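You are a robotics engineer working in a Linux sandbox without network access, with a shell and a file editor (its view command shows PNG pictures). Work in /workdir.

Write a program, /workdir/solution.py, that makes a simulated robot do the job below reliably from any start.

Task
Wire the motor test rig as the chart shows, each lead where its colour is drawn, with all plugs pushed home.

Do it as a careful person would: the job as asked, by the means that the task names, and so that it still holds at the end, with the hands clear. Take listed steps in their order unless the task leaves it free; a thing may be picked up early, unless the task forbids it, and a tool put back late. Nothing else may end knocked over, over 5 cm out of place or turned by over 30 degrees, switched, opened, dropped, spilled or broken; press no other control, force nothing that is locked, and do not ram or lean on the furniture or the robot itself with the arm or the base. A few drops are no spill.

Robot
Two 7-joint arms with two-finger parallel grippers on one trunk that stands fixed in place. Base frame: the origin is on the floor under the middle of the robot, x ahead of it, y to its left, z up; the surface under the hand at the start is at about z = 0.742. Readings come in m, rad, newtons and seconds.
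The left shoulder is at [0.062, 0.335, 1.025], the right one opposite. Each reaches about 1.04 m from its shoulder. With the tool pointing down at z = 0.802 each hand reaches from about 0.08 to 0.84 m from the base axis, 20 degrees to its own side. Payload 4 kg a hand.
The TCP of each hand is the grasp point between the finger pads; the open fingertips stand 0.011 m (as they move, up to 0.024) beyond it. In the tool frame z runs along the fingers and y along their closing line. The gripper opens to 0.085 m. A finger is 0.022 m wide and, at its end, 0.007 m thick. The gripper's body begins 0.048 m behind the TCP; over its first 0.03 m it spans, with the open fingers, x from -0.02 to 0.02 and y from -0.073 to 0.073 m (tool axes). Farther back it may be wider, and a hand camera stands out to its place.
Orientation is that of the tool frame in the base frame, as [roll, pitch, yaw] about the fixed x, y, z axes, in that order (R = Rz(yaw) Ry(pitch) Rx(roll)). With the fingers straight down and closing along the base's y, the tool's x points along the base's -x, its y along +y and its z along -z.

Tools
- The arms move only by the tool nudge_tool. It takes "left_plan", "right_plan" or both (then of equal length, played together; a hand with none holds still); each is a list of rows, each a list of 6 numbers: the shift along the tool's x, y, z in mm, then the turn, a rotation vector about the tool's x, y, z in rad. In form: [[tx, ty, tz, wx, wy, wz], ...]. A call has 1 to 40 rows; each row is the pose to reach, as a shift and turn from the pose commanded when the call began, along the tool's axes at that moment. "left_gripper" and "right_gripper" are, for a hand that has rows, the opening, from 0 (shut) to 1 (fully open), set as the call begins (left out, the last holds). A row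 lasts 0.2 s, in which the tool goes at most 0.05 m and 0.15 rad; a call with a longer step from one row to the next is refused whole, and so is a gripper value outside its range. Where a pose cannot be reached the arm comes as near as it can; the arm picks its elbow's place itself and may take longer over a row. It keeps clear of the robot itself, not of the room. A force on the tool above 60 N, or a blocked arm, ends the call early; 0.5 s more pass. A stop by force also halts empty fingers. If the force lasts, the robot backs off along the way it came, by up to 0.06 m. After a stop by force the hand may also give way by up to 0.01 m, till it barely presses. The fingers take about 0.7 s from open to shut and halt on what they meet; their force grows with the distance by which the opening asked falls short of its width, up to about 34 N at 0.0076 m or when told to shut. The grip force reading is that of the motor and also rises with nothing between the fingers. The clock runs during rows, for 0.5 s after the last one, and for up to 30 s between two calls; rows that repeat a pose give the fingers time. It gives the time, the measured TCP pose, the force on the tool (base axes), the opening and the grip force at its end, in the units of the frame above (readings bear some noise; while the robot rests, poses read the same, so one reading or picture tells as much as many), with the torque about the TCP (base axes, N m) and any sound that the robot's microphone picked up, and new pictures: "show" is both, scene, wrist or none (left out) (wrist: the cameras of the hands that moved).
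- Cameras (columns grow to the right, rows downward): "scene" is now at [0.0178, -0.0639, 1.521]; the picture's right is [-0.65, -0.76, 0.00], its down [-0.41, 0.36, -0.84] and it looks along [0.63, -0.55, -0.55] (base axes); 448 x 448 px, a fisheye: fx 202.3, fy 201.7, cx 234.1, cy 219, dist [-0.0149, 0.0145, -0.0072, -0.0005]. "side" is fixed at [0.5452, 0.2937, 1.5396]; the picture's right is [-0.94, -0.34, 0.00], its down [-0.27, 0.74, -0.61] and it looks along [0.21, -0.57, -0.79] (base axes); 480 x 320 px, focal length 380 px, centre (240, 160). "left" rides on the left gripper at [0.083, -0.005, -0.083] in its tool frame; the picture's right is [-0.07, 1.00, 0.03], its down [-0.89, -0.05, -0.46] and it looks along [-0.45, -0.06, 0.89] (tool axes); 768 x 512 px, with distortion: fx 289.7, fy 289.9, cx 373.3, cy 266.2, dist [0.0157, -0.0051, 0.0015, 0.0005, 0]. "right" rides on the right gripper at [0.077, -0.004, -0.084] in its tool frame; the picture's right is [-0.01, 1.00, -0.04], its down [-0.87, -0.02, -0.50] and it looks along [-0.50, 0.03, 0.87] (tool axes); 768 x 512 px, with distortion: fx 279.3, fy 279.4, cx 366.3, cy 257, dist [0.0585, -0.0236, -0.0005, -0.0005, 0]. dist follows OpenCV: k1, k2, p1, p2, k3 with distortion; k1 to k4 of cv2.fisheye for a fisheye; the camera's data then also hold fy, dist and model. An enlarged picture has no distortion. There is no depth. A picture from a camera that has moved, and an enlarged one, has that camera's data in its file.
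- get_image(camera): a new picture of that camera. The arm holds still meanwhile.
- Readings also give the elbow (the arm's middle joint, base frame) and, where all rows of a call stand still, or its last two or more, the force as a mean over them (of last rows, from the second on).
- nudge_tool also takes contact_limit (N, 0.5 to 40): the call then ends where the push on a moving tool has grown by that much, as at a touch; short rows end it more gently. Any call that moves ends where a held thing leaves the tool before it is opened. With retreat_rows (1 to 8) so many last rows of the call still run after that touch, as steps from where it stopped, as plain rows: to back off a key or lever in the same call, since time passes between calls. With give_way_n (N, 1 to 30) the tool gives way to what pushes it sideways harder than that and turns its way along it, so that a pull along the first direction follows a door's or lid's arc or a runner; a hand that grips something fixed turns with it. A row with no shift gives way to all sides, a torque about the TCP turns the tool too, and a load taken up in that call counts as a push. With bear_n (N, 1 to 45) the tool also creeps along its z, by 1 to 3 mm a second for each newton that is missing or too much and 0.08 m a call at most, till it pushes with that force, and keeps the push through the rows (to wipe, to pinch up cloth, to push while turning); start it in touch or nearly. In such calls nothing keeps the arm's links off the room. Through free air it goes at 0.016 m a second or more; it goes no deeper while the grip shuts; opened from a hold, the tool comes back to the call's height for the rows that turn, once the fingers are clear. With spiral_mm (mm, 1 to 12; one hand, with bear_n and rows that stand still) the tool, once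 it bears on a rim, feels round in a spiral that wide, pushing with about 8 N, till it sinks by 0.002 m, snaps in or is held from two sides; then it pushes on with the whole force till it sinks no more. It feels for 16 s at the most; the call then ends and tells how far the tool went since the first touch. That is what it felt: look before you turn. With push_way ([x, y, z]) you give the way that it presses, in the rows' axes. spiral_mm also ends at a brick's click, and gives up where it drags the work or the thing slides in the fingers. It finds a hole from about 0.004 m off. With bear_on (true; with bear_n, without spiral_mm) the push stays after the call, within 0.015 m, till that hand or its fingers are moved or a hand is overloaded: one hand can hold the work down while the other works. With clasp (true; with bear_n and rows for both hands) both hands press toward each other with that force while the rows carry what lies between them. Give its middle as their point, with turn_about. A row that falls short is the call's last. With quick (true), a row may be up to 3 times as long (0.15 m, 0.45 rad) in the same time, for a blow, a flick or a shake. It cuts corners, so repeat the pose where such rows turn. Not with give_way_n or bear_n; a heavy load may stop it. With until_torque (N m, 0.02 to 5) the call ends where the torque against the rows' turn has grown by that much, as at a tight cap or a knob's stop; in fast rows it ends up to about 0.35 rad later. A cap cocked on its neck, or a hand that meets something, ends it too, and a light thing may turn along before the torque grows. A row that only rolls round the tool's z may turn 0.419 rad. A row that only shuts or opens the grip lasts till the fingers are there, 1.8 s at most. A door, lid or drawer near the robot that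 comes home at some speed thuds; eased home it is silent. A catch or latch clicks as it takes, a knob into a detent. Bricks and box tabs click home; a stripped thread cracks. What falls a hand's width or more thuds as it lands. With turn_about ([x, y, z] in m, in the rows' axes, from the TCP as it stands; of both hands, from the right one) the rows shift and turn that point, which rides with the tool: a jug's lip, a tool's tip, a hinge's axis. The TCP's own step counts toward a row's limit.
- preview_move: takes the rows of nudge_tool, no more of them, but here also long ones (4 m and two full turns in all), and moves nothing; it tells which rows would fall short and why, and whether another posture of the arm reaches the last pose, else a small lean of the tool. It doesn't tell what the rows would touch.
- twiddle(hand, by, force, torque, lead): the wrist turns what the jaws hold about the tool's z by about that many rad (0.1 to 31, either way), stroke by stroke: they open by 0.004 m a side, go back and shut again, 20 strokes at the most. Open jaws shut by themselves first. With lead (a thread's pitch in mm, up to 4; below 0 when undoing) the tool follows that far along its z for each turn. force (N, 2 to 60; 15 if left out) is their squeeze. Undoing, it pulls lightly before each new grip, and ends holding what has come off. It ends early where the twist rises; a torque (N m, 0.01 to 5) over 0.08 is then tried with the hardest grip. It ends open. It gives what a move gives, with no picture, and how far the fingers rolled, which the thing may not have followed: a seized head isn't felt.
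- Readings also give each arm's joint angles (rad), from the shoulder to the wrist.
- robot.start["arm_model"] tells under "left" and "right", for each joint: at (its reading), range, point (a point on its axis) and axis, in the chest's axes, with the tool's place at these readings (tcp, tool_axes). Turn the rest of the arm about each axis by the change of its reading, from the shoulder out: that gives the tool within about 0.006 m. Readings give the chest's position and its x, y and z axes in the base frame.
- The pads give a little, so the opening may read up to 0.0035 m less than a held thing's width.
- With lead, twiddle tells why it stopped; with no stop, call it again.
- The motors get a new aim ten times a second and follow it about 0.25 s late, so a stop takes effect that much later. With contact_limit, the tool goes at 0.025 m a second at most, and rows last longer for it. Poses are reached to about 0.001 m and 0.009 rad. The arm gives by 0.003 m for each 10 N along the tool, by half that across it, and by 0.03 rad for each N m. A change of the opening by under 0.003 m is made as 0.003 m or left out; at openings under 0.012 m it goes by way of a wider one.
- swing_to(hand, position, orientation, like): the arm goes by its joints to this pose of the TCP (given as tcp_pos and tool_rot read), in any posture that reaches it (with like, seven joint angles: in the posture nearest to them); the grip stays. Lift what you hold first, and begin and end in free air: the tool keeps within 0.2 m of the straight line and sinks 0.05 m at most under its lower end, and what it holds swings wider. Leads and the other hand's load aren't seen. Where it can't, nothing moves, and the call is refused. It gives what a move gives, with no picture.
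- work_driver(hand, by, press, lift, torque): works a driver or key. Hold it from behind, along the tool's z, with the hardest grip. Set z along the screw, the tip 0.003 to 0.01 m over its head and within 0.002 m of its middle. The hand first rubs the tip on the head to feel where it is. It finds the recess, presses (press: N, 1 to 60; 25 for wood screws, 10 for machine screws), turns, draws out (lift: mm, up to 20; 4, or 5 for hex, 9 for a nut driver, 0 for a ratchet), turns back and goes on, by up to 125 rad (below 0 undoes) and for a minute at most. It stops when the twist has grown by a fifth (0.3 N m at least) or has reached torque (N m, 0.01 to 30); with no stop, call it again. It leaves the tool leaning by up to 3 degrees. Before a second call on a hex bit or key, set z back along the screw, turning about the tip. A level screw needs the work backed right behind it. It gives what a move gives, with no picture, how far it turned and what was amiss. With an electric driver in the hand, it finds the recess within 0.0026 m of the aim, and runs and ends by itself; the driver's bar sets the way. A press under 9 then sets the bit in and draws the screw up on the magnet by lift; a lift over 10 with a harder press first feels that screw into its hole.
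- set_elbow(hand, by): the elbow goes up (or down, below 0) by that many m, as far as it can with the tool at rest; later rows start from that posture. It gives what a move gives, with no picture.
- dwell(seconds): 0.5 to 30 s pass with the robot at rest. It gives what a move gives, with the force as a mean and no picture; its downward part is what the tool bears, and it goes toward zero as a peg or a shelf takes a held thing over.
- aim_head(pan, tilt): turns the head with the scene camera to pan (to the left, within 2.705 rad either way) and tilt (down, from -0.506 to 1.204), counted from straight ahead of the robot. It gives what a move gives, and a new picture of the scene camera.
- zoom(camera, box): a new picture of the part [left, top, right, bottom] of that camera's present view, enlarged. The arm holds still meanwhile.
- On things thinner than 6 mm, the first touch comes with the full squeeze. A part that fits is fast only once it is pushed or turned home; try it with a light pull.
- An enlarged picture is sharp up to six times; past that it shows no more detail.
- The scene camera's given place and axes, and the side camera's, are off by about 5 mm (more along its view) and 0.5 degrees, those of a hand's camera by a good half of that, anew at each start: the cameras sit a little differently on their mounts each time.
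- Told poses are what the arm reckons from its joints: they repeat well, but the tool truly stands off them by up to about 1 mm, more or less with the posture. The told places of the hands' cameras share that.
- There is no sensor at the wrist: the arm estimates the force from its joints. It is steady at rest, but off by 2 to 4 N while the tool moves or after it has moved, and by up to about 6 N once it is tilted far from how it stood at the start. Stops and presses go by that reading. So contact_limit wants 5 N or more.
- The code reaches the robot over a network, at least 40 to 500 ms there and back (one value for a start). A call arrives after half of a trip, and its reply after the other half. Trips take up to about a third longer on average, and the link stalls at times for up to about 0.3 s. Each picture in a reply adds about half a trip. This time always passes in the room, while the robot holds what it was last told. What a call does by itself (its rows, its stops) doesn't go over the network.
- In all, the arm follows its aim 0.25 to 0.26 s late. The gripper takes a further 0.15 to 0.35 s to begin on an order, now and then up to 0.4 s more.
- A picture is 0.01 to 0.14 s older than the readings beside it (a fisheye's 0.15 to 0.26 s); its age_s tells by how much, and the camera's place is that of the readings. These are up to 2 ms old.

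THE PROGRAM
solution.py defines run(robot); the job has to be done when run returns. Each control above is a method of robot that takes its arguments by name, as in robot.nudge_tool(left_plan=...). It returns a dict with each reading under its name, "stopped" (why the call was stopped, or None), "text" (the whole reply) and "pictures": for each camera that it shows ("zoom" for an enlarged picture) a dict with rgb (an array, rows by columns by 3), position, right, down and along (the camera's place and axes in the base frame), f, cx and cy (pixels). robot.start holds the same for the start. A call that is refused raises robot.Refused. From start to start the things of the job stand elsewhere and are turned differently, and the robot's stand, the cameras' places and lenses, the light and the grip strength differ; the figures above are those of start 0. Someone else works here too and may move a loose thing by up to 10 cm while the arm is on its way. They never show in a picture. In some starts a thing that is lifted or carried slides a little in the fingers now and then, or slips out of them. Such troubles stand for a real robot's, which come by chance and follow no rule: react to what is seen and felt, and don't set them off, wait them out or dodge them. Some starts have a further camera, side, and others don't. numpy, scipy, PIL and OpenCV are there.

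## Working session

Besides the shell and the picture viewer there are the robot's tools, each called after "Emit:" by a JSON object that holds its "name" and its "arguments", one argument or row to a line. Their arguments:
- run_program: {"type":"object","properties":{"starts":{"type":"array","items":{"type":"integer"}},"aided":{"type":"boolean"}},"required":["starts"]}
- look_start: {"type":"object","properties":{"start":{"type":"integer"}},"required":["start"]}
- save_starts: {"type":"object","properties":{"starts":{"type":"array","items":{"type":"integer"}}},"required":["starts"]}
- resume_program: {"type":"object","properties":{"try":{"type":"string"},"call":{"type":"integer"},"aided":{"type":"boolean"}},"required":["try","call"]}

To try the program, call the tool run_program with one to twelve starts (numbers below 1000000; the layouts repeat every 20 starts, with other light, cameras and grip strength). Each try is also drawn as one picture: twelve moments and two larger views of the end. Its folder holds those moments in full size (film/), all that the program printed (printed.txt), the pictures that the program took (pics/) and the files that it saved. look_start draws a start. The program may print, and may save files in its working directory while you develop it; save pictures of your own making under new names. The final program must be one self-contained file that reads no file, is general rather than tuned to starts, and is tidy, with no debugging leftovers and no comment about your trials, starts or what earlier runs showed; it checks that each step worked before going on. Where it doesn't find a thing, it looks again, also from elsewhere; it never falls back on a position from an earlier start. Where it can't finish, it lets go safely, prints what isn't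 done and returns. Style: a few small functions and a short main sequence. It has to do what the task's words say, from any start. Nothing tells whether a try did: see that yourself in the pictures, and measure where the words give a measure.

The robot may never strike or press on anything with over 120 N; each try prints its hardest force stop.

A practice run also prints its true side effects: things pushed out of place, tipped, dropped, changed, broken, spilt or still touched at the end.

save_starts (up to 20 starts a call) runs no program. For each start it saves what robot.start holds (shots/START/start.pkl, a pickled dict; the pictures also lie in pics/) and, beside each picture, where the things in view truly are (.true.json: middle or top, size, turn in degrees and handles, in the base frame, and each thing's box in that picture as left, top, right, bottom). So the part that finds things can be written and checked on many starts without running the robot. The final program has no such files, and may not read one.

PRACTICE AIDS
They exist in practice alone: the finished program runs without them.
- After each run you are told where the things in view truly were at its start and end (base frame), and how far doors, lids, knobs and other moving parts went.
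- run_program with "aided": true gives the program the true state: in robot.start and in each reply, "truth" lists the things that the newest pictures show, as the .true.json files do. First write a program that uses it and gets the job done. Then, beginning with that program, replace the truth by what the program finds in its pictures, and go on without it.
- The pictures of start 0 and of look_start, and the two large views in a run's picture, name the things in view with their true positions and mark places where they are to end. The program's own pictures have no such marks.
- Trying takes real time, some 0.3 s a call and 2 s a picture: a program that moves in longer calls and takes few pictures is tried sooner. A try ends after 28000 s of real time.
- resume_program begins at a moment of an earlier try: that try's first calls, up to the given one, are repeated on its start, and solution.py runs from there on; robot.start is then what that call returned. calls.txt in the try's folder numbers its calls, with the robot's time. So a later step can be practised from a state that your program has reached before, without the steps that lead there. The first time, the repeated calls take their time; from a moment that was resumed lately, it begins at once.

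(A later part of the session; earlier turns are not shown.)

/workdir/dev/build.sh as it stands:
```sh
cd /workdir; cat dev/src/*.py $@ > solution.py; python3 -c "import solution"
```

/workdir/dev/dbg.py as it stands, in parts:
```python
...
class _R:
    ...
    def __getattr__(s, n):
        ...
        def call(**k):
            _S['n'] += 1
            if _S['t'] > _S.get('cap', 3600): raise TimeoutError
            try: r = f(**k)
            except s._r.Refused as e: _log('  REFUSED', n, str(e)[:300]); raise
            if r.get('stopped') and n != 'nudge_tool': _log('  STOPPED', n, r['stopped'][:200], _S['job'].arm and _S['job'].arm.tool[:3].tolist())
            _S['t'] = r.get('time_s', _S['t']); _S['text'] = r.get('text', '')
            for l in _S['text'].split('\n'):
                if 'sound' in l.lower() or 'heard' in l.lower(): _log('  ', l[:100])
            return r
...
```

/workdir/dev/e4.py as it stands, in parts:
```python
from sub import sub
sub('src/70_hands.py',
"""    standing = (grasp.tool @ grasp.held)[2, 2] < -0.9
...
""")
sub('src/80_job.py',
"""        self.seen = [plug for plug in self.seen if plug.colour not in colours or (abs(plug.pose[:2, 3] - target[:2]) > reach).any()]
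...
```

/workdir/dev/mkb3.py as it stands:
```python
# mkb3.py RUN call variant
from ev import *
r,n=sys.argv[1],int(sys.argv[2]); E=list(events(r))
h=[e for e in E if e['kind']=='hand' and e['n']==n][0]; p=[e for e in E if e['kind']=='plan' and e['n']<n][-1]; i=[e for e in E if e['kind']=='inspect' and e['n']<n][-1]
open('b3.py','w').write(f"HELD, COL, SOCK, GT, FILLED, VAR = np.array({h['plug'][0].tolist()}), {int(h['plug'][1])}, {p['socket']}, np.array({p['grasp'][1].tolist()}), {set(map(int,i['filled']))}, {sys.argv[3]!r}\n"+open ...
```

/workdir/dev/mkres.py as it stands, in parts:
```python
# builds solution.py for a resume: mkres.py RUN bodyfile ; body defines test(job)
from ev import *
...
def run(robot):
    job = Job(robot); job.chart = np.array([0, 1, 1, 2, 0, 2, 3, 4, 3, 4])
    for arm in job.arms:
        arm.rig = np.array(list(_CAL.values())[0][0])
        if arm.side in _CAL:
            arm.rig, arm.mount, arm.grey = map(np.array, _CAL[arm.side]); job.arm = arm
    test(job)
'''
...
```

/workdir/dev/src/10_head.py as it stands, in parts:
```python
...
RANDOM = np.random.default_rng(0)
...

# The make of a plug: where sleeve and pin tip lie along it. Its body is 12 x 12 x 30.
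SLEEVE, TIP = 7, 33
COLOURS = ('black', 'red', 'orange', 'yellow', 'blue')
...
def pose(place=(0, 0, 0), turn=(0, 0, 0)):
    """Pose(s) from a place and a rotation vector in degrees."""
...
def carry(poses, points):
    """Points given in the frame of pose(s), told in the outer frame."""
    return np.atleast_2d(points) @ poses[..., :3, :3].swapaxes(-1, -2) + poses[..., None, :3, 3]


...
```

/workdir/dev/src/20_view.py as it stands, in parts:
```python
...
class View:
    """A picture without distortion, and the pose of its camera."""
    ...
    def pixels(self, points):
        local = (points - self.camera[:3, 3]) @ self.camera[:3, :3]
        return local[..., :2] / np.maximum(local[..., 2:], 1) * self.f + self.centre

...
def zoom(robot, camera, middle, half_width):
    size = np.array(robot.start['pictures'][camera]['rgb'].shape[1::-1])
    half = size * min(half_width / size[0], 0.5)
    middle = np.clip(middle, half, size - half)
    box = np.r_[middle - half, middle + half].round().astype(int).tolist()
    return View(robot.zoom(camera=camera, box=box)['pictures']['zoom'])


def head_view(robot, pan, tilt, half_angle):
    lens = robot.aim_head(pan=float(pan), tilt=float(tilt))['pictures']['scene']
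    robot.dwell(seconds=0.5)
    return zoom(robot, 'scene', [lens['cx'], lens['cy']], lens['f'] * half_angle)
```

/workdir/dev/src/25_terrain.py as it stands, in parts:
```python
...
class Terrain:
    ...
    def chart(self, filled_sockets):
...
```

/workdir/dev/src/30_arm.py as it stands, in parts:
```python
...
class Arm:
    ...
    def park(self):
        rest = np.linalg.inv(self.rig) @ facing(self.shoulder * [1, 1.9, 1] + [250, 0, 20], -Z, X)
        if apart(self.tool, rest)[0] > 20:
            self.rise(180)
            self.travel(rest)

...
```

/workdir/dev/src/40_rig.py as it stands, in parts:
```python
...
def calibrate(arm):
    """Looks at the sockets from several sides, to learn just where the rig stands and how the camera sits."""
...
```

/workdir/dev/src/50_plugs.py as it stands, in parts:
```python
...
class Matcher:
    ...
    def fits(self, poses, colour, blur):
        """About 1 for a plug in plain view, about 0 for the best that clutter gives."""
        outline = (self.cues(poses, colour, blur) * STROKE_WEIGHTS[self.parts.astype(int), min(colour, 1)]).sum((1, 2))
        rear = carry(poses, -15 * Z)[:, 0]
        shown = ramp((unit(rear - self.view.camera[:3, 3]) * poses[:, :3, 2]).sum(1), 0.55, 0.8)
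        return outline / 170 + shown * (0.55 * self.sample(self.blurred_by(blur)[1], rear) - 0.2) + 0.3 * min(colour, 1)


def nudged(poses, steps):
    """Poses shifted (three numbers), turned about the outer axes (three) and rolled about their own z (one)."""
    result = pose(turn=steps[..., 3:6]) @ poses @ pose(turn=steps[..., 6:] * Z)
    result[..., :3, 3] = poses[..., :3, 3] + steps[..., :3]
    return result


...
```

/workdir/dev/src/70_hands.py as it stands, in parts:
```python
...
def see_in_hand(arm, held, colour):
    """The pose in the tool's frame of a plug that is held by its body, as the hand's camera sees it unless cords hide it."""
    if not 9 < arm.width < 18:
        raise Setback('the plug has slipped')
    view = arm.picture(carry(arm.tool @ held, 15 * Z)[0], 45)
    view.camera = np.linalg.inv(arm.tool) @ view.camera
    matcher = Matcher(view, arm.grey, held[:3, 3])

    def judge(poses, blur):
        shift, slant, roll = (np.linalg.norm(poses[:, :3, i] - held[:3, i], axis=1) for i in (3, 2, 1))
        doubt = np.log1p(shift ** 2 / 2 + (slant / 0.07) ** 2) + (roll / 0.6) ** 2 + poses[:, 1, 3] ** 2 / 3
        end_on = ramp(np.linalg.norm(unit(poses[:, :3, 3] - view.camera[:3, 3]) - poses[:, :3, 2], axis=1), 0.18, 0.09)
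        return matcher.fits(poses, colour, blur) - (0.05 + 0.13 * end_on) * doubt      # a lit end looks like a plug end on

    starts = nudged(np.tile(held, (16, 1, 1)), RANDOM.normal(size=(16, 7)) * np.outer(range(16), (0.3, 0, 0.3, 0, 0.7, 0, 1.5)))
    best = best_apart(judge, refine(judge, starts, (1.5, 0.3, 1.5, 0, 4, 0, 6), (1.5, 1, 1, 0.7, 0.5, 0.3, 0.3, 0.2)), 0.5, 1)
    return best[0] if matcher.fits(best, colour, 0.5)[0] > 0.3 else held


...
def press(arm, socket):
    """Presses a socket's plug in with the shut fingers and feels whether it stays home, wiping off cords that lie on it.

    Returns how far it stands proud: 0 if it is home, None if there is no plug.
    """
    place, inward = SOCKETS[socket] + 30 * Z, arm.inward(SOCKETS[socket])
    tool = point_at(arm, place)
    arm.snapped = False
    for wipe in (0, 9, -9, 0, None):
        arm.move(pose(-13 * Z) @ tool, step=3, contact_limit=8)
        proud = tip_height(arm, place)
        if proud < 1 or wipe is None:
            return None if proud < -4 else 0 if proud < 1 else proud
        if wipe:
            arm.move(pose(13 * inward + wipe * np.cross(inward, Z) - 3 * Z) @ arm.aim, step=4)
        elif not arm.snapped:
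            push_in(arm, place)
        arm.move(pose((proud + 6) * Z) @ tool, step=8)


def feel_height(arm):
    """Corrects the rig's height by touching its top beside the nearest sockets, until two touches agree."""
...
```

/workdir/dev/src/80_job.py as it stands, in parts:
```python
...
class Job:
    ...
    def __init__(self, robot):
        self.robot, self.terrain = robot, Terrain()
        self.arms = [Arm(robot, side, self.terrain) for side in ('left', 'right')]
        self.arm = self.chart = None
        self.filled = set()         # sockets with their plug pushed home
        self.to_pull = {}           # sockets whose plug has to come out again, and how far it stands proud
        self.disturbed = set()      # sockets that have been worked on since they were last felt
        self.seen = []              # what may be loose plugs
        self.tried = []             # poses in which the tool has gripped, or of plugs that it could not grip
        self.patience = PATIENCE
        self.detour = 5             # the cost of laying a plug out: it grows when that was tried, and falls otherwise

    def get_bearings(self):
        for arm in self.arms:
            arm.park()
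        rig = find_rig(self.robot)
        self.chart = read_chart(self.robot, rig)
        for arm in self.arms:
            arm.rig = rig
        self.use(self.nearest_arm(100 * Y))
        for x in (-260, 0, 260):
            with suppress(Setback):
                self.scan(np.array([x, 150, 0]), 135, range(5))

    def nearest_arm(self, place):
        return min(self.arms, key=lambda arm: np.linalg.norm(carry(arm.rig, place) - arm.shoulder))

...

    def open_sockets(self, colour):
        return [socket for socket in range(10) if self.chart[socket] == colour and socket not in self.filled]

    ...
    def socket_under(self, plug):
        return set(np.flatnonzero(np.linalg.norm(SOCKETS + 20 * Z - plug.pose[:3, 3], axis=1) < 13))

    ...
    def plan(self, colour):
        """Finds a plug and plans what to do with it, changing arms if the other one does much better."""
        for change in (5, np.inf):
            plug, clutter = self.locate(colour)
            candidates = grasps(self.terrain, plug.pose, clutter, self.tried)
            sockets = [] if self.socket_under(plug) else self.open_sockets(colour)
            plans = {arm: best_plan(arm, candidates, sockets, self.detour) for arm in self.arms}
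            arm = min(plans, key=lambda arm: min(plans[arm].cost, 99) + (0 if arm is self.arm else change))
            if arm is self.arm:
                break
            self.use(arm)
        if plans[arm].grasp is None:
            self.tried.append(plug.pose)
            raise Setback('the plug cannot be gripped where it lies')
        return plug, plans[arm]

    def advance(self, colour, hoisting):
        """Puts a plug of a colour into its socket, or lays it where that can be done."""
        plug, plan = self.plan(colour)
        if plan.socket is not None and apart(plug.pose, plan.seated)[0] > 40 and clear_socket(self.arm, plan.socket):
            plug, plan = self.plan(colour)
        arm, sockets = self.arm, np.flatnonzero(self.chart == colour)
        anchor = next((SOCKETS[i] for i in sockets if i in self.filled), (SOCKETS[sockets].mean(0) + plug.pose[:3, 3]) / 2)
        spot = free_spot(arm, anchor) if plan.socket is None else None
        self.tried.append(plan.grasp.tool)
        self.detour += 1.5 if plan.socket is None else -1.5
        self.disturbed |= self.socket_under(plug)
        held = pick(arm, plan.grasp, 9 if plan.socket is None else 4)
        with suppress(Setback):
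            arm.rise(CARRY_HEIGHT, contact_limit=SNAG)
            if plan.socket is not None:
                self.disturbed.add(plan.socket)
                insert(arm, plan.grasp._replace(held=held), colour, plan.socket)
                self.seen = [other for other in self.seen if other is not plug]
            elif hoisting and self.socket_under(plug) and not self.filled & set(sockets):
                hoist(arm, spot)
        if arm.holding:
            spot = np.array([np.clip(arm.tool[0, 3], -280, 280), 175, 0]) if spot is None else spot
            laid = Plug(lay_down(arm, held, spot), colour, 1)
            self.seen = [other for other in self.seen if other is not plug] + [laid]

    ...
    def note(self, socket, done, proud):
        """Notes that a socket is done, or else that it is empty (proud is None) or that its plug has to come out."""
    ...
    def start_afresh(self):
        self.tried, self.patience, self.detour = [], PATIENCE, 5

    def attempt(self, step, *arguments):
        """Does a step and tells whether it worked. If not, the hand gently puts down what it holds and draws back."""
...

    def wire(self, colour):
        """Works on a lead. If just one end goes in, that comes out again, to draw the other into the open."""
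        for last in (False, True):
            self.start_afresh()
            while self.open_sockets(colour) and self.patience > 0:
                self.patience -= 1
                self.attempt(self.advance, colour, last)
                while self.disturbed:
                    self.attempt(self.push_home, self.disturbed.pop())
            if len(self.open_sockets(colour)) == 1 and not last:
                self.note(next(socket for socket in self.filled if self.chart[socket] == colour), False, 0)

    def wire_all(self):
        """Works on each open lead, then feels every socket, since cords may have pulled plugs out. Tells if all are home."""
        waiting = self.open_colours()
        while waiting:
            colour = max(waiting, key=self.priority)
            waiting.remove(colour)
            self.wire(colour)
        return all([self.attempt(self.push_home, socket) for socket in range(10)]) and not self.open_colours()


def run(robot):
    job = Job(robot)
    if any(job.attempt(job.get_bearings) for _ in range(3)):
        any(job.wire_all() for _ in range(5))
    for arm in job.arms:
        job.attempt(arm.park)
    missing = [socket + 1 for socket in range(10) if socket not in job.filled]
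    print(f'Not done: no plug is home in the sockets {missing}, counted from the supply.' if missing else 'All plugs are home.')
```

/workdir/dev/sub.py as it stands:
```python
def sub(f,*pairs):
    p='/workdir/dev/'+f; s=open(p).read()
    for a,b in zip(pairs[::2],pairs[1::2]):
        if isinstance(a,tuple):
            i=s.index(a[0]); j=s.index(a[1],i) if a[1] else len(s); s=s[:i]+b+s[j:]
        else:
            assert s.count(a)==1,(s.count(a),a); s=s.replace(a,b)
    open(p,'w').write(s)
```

View /workdir/view/a.png

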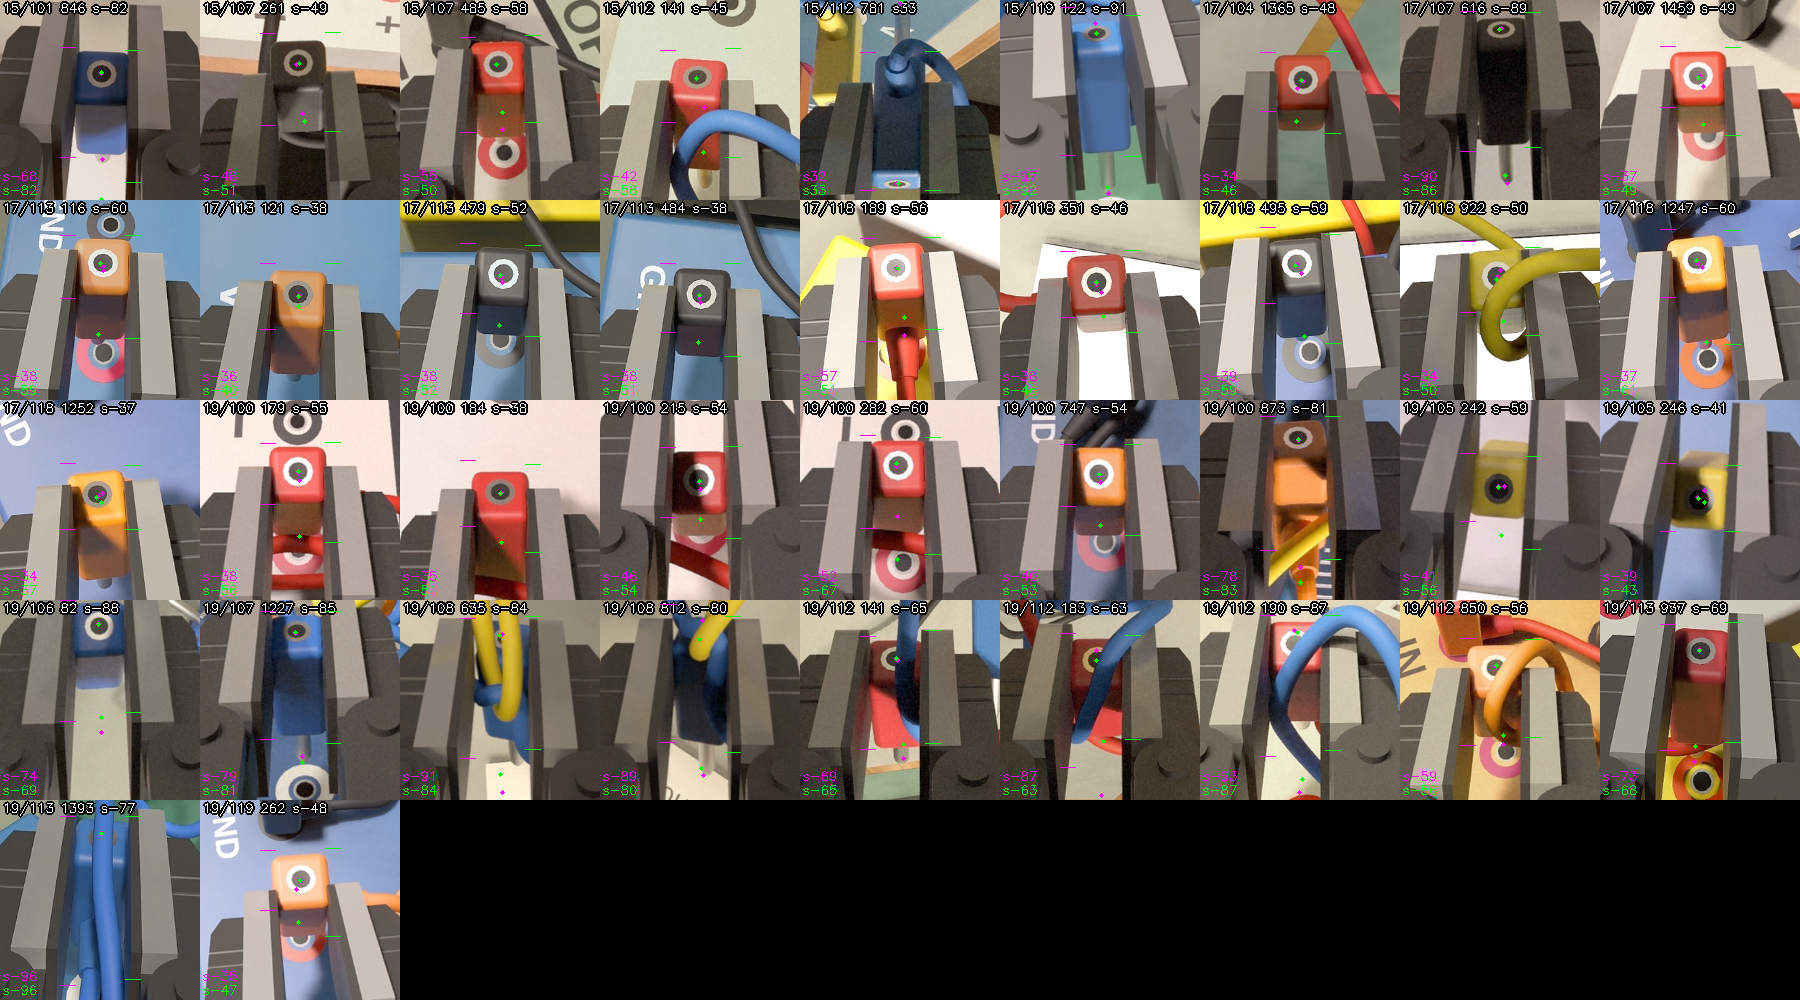

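```bash
cd /workdir/dev && python3 - <<'E'
from sub import sub
sub('src/70_hands.py',
'''    starts = nudged(np.tile(held, (16, 1, 1)), RANDOM.normal(size=(16, 7)) * np.outer(range(16), (0.3, 0, 0.3, 0, 0.7, 0, 1.5)))
''','''    pivot = carry(held, GRIP * Z)
    starts = np.r_[pose(pivot, np.outer(range(-32, 33, 4), Y)) @ pose(-pivot) @ held,
                   nudged(held, RANDOM.normal(size=(16, 7)) * np.outer(range(16), (0.3, 0, 0.3, 0, 0.7, 0, 1.5)))]
''')
sub('src/10_head.py','''# The make of a plug: where sleeve and pin tip lie along it. Its body is 12 x 12 x 30.
SLEEVE, TIP = 7, 33''','''# The make of a plug: where the place to grip it, its sleeve and its pin's tip lie along it. Its body is 12 x 12 x 30.
GRIP, SLEEVE, TIP = -11, 7, 33''')
sub('src/60_plan.py','-11 * Z','GRIP * Z')
sub('src/80_job.py',
('''        for arm in self.arms:
            arm.rig = rig''','''        for x in (-260'''),'''        for arm in self.arms:
            arm.rig = rig
        far, near = sorted(self.arms, key=lambda arm: -np.linalg.norm(carry(rig, 100 * Y) - arm.shoulder))
        self.attempt(self.prepare, far)
        self.prepare(near)
''',
('''    def nearest_arm''','''    def open_sockets'''),'''    def prepare(self, arm):
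        self.use(arm)
        calibrate(arm)
        feel_height(arm)
        self.ready.append(arm)

    def use(self, arm):
        """Sets an arm to work, with the other one out of its way."""
        if self.arm not in (None, arm):
            self.arm.park()
        self.arm = arm

''',
'''        self.arm = self.chart = None
''','''        self.arm = self.chart = None
        self.ready = []             # the arms that know just where the rig stands
''',
"self.detour) for arm in self.arms}","self.detour) for arm in self.ready}",
('''    def wire(self''','''    def wire_all'''),'''    def try_plug(self, colour, hoisting=False):
        self.attempt(self.advance, colour, hoisting)
        while self.disturbed:
            self.attempt(self.push_home, self.disturbed.pop())

    def wire(self, colour):
        """Works on a lead. Where an end stays caught, the other end is unplugged to draw it free, then a neighbour."""
        own = set(np.flatnonzero(self.chart == colour))
        for holders in (own, self.filled - own, set()):
            self.start_afresh()
            while self.open_sockets(colour) and self.patience > 0:
                self.patience -= 1
                self.try_plug(colour)
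            if self.open_sockets(colour) and holders & self.filled:
                socket = min(holders & self.filled, key=lambda socket: abs(socket - self.open_sockets(colour)[0]) + 2 * RANDOM.random())
                self.note(socket, False, 0)
                self.try_plug(self.chart[socket], hoisting=socket in own)

''',
"elif hoisting and self.socket_under(plug) and not self.filled & set(sockets):","elif hoisting:",
"any(job.wire_all() for _ in range(5))","any(job.wire_all() for _ in range(4))")
E
sh build.sh; OMP_NUM_THREADS=1 python3 t48.py 15 19; cat b3_.py; python3 lx.py 19 100:1055:1075 | cut -c1-170
```

```text
26
def test(job):
    arm = job.arm; arm.shut = True; job.filled = set(FILLED); job.terrain.chart(job.filled)
    _START['pictures']['side'] = job.robot.get_image(camera='side')['pictures']['side']; side = View(_START['pictures']['side']); T = []
    def snap(t):
        p = carry(arm.reading @ HELD, 0 * Z)[0]
        a = cv2.resize(zoom(job.robot, 'side', side.pixels(p - 30 * Z), 55).rgb, (420, 280))[:, 40:380]
        b = cv2.resize(arm.picture(carry(arm.tool @ HELD, 15 * Z)[0], 80).rgb, (420, 280))[:, 40:380]
        im = np.ascontiguousarray(np.vstack([a, b])[..., ::-1]); cv2.putText(im, t, (3, 15), 0, 0.5, (255, 0, 255), 2); T.append(im); cv2.imwrite('seq.png', np.hstack(T))
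    plan = min(insertions(arm, Grasp(0, GT, HELD, 20, True), [SOCK], leeway=4), key=COST)
    tool, s = plan.seated @ np.linalg.inv(HELD), plan.seated[:3, 0]
    snap('risen')
    for d, h in eval(VAR):
        (arm.travel if len(T) == 1 else lambda t, **k: arm.move(t, step=5, **k))(pose(d * s + h * Z) @ tool, contact_limit=SNAG); snap(f'{d} {h}')
-- 100
1055 cl8} TOUCH at [-12.7 0.3 96.9] d [0.3 0.3 16.2] F [0. 0.8 0.7] w 0.0
1058 cl8} TOUCH at [-13. 0.2 96.9] d [-0. 0.2 16.2] F [-0.1 -0.5 1.6] w 0.0
1061 cl8} TOUCH at [-12.4 -0.8 96.8] d [0.6 -0.8 16.1] F [0.5 0.6 0.5] w 0.0
1065 pushed 1.5 F 30.4 in 4 False
1067 cl8} TOUCH at [-12.9 0.1 96.9] d [0.1 0.1 16.2] F [0.6 1.3 -0.2] w 0.0
1067 PRESS 4 3.2 h 3.2 False
1067 REJECT 4
1071 cl8} TOUCH at [26.6 -0.6 93.5] d [-0.4 -0.6 12.8] F [-0.4 -0. -0.7] w 0.0
1071 PRESS 5 0 h -0.2 False
1075 cl8} TOUCH at [72.7 0.3 93.4] d [-0.3 0.3 12.7] F [0.8 -0.2 -0.3] w 0.0
1075 PRESS 6 0 h -0.3 False
```

View /workdir/view/a.png

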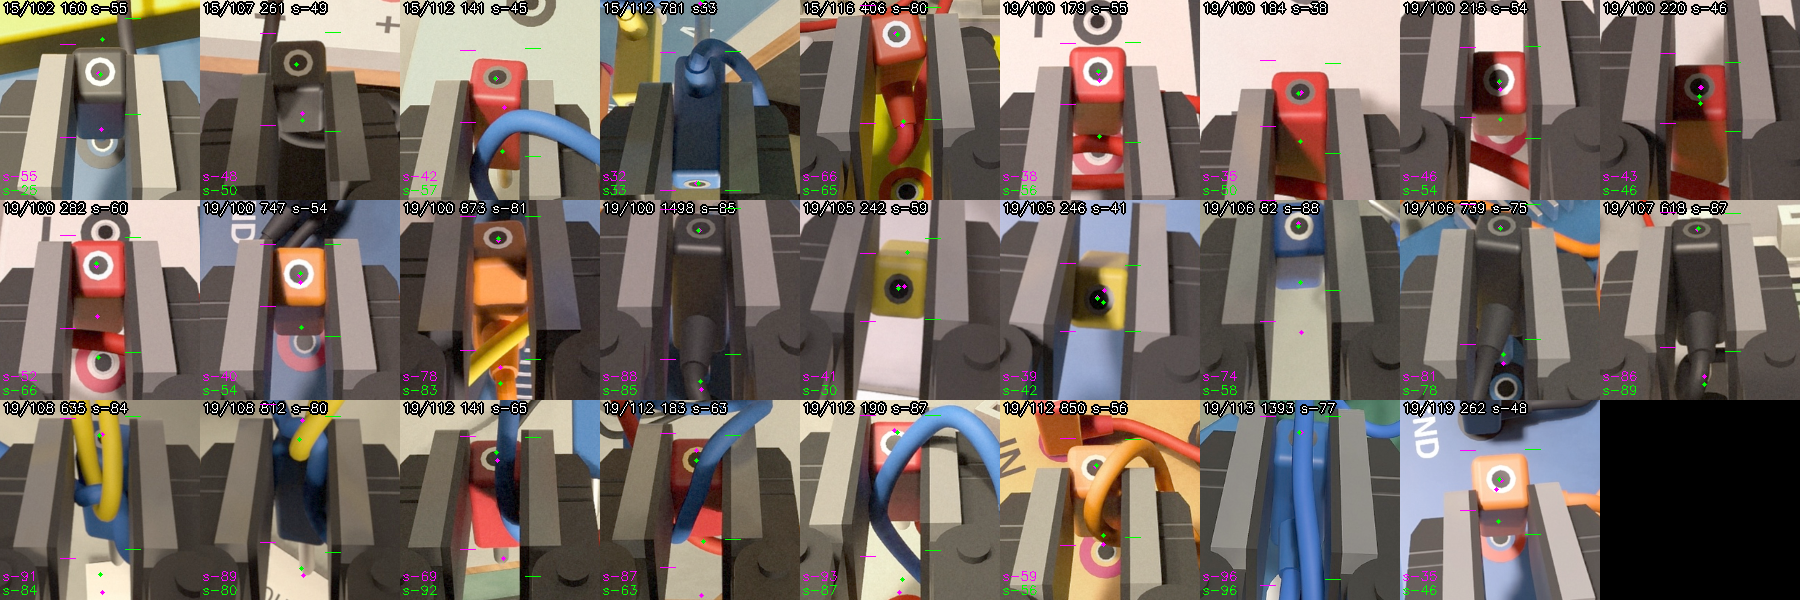

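```bash
cd /workdir/dev && python3 - <<'E'
from sub import sub
sub('src/70_hands.py',"if matcher.fits(best, colour, 0.5)[0] > 0.3 else held","if judge(best, 0.5)[0] > 0.25 else held","(0, 9, -9, 0, None)","(0, 12, -12, 0, None)")
sub('mkres.py',"job.arm = arm\n","job.arm = arm; job.ready.append(arm)\n")
sub('b3_.py',"""    _START['pictures']['side'] = job.robot.get_image(camera='side')['pictures']['side']; side = View(_START['pictures']['side']); T = []
""","""    _START['pictures']['scene'] = job.robot.get_image(camera='scene')['pictures']['scene']; T = []
""","""        a = cv2.resize(zoom(job.robot, 'side', side.pixels(p - 30 * Z), 55).rgb, (420, 280))[:, 40:380]
""","""        x, y, z = p - 20 * Z - 1000 * _START['pictures']['scene']['position']
        a = cv2.resize(head_view(job.robot, np.arctan2(y, x), np.arctan2(-z, np.hypot(x, y)), 0.15).rgb, (340, 340))
""")
E
sh build.sh; python3 mkb3.py 019_start107 83 "(0,200),(80,90),(0,34)"; python3 mkres.py 019_start107 b3.py
```

```text
(no output)
```

Emit:
{"name": "resume_program", "arguments": {
  "try": "019_start107",
  "call": 83
}}

```text
start 107: the program ran to its end; ended at 258 s after 42 calls; force stops 0; side effects: none; picture: runs/023_start107/film.png
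truly, at the start (base frame, m): black lead middle [0.69, -0.101, 0.745]; black plug middle [0.623, 0.018, 0.738], turned 171.0 degrees; black plug middle [0.686, -0.208, 0.741], turned -113.0 degrees; red lead middle [0.724, -0.035, 0.738]; red plug middle [0.701, 0.039, 0.738], turned 132.0 degrees; red plug middle [0.761, -0.152, 0.738], turned -147.0 degrees; orange lead middle [0.695, -0.432, 0.741]; orange plug middle [0.681, -0.532, 0.739], turned 173.0 degrees; orange plug middle [0.641, -0.443, 0.739], turned 59.0 degrees; yellow lead middle [0.7, -0.483, 0.741]; yellow plug middle [0.646, -0.513, 0.738], turned -67.0 degrees; yellow plug middle [0.669, -0.585, 0.738], turned -110.0 degrees; blue lead middle [0.715, -0.469, 0.745]; blue plug middle [0.743, -0.423, 0.738], turned 116.0 degrees; blue plug middle [0.652, -0.548, 0.738], turned -178.0 degrees; black detector middle [0.645, 0.152, 0.744], turned -92.0 degrees
truly, at the end (base frame, m): black lead middle [0.578, -0.147, 0.785]; black plug middle [0.571, -0.245, 0.784], turned -140.0 degrees; red lead middle [0.765, -0.05, 0.736]; red plug middle [0.745, 0.033, 0.738], turned 171.0 degrees; red plug middle [0.764, -0.155, 0.738], turned -160.0 degrees; orange lead middle [0.695, -0.432, 0.741]; orange plug middle [0.681, -0.532, 0.739], turned 173.0 degrees; orange plug middle [0.641, -0.443, 0.739], turned 59.0 degrees; yellow lead middle [0.7, -0.483, 0.741]; yellow plug middle [0.646, -0.513, 0.738], turned -67.0 degrees; yellow plug middle [0.669, -0.585, 0.738], turned -110.0 degrees; blue lead middle [0.715, -0.469, 0.745]; blue plug middle [0.743, -0.423, 0.738], turned 116.0 degrees; blue plug middle [0.652, -0.548, 0.738], turned -178.0 degrees
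sim 258 real 94 cpu 1
```

View /workdir/runs/023_start107/seq.png

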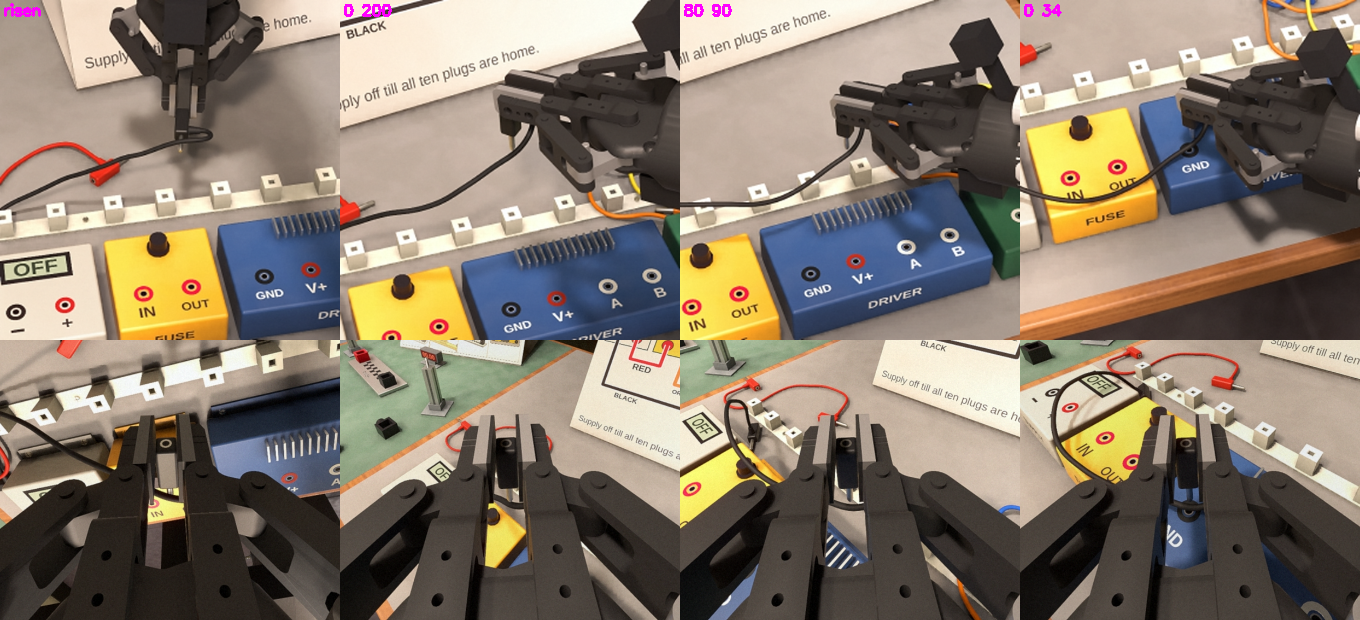

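```bash
cd /workdir/dev && head -30 t45.py | cut -c1-200; head -30 t44.py | cut -c1-200
```

```text
# pinches against the sleeve's direction
from ev import *
bad={('015',s,k) for s,k in (('101',5),('105',8),('105',9),('107',9),('107',0),('112',7),('113',8),('119',3),('104',7))}
chart=np.array([0,1,1,2,0,2,3,4,3,4]); R=[]
ang=lambda a,b: round(np.degrees(np.angle(complex(*b[:2])/complex(*a[:2]))))
for r in sum((runs(n) for n in sys.argv[1:]),[]):
    L=lines(r); last={}; E=[e for e in events(r) if e['kind'] in('inspect','plan')]
    for i,e in enumerate(E):
        if e['kind']=='inspect': ins=e
        elif e['socket'] is not None:
            k=e['socket']; t=outcome(L,e['n']); m=re.search(rf'P{k}:([^:]*)',t)
            if not m or m[1]=='None' or 'laid' in t: continue
            l=[l for n,l in L if n==e['n'] and l.startswith('plan')][0]; sl=np.float64(re.search(r'socket \d \[(.*)\]',l)[1].split())
            P=ins['plug'][0]; o=[j for j in range(10) if chart[j]==chart[k] and j!=k][0]; second=o in ins['filled']
            nxt=[f['plug'][0][:3,3] for f in E[i:] if f['kind']=='inspect' and f['plug'][1]==chart[k] and np.linalg.norm(f['plug'][0][:2,3]-SOCKETS[k,:2])>20]
            other=SOCKETS[o] if second or not nxt else nxt[0]
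            q=dict(r=r[9:],k=k,second=second,a=ang(sl,other-SOCKETS[k]),b=ang(sl,P[:3,3]-SOCKETS[k]),c=ang(P[:3,0],sl),t=ang(Y,sl),d=round(np.linalg.norm(other-SOCKETS[k])),pick=P[:2,3].round().tolist
    for k,q in last.items(): q['bad']|=(r[:3],r[9:],k) in bad
for q in R:
    if q['bad']: print(q)
for f in 'abct': print(f,[(sum(q['bad'] for q in R if a<=abs(q[f])<a+30),sum(a<=abs(q[f])<a+30 for q in R)) for a in range(0,180,30)])
# first touch heights of insertions, with ring offsets seen in the in-hand picture
from ev import *
T=[]
for r in sum((runs(n) for n in sys.argv[1:]),[]):
    L=lines(r); o=[]
    for e in events(r):
        if e['kind']=='plan': cur=e['socket']; k=0
        if e['kind']=='hand':
            k+=1
            if k!=2: continue
            v=unpack(e['views'][0]); v.camera=e['tool']@v.camera
            G=SOCKETS[cur]+grid(-16,16,-16,16,0,0.5); s=ring_strength(v,G); near=np.linalg.norm(G-SOCKETS[cur],axis=2)<4.5; m=s[near].max(); w=np.maximum(s*near-0.7*m,0)
            d=(G*w[...,None]).sum((0,1))/w.sum()-SOCKETS[cur]
            t=[l for n,l in L if n==e['n']+2 and "'contact_limit': 7" in l]
            h=float(re.search(r' d \[([^\]]*)\]',t[0])[1].split()[2]) if t else 0
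            F=np.float64(re.search(r' F \[([^\]]*)\]',t[0])[1].split()) if t else 0*Z
            o.append(f"{cur}:{h:.0f}"+(f"({d[0]:.1f},{d[1]:.1f})" if m>0.3 else ''))
    print(r[9:],' '.join(o))
```

```bash
cd /workdir/dev && sed -i "s/_S.get('cap', 3600)/_S.get('cap', 4800)/" dbg.py && sh build.sh dev/dbg.py && sed -n '/^def close_gently/,/^def see_in_hand/p' src/70_hands.py | head -12; df -h /workdir | tail -1; du -sh ../runs
```

```text
def close_gently(arm):
    """Shuts the fingers in stages, drawing back by as much as their tips reach out meanwhile."""
    for opening in np.arange(arm.width - 10, 20, -10):
        if arm.width < opening + 11:
            arm.move(arm.aim @ pose((fingertip(arm.width) - fingertip(opening)) * Z))
        arm.grip(opening)
    arm.grip(0)


def pick(arm, grasp, tolerance):
    """Takes a plug, if the fingers come that near their aim, and lifts it a little. Returns its pose in the hand."""
    arm.grip(grasp.opening)
/dev/vda        252G  9.8G   72G  12% /
8.1G	../runs
```

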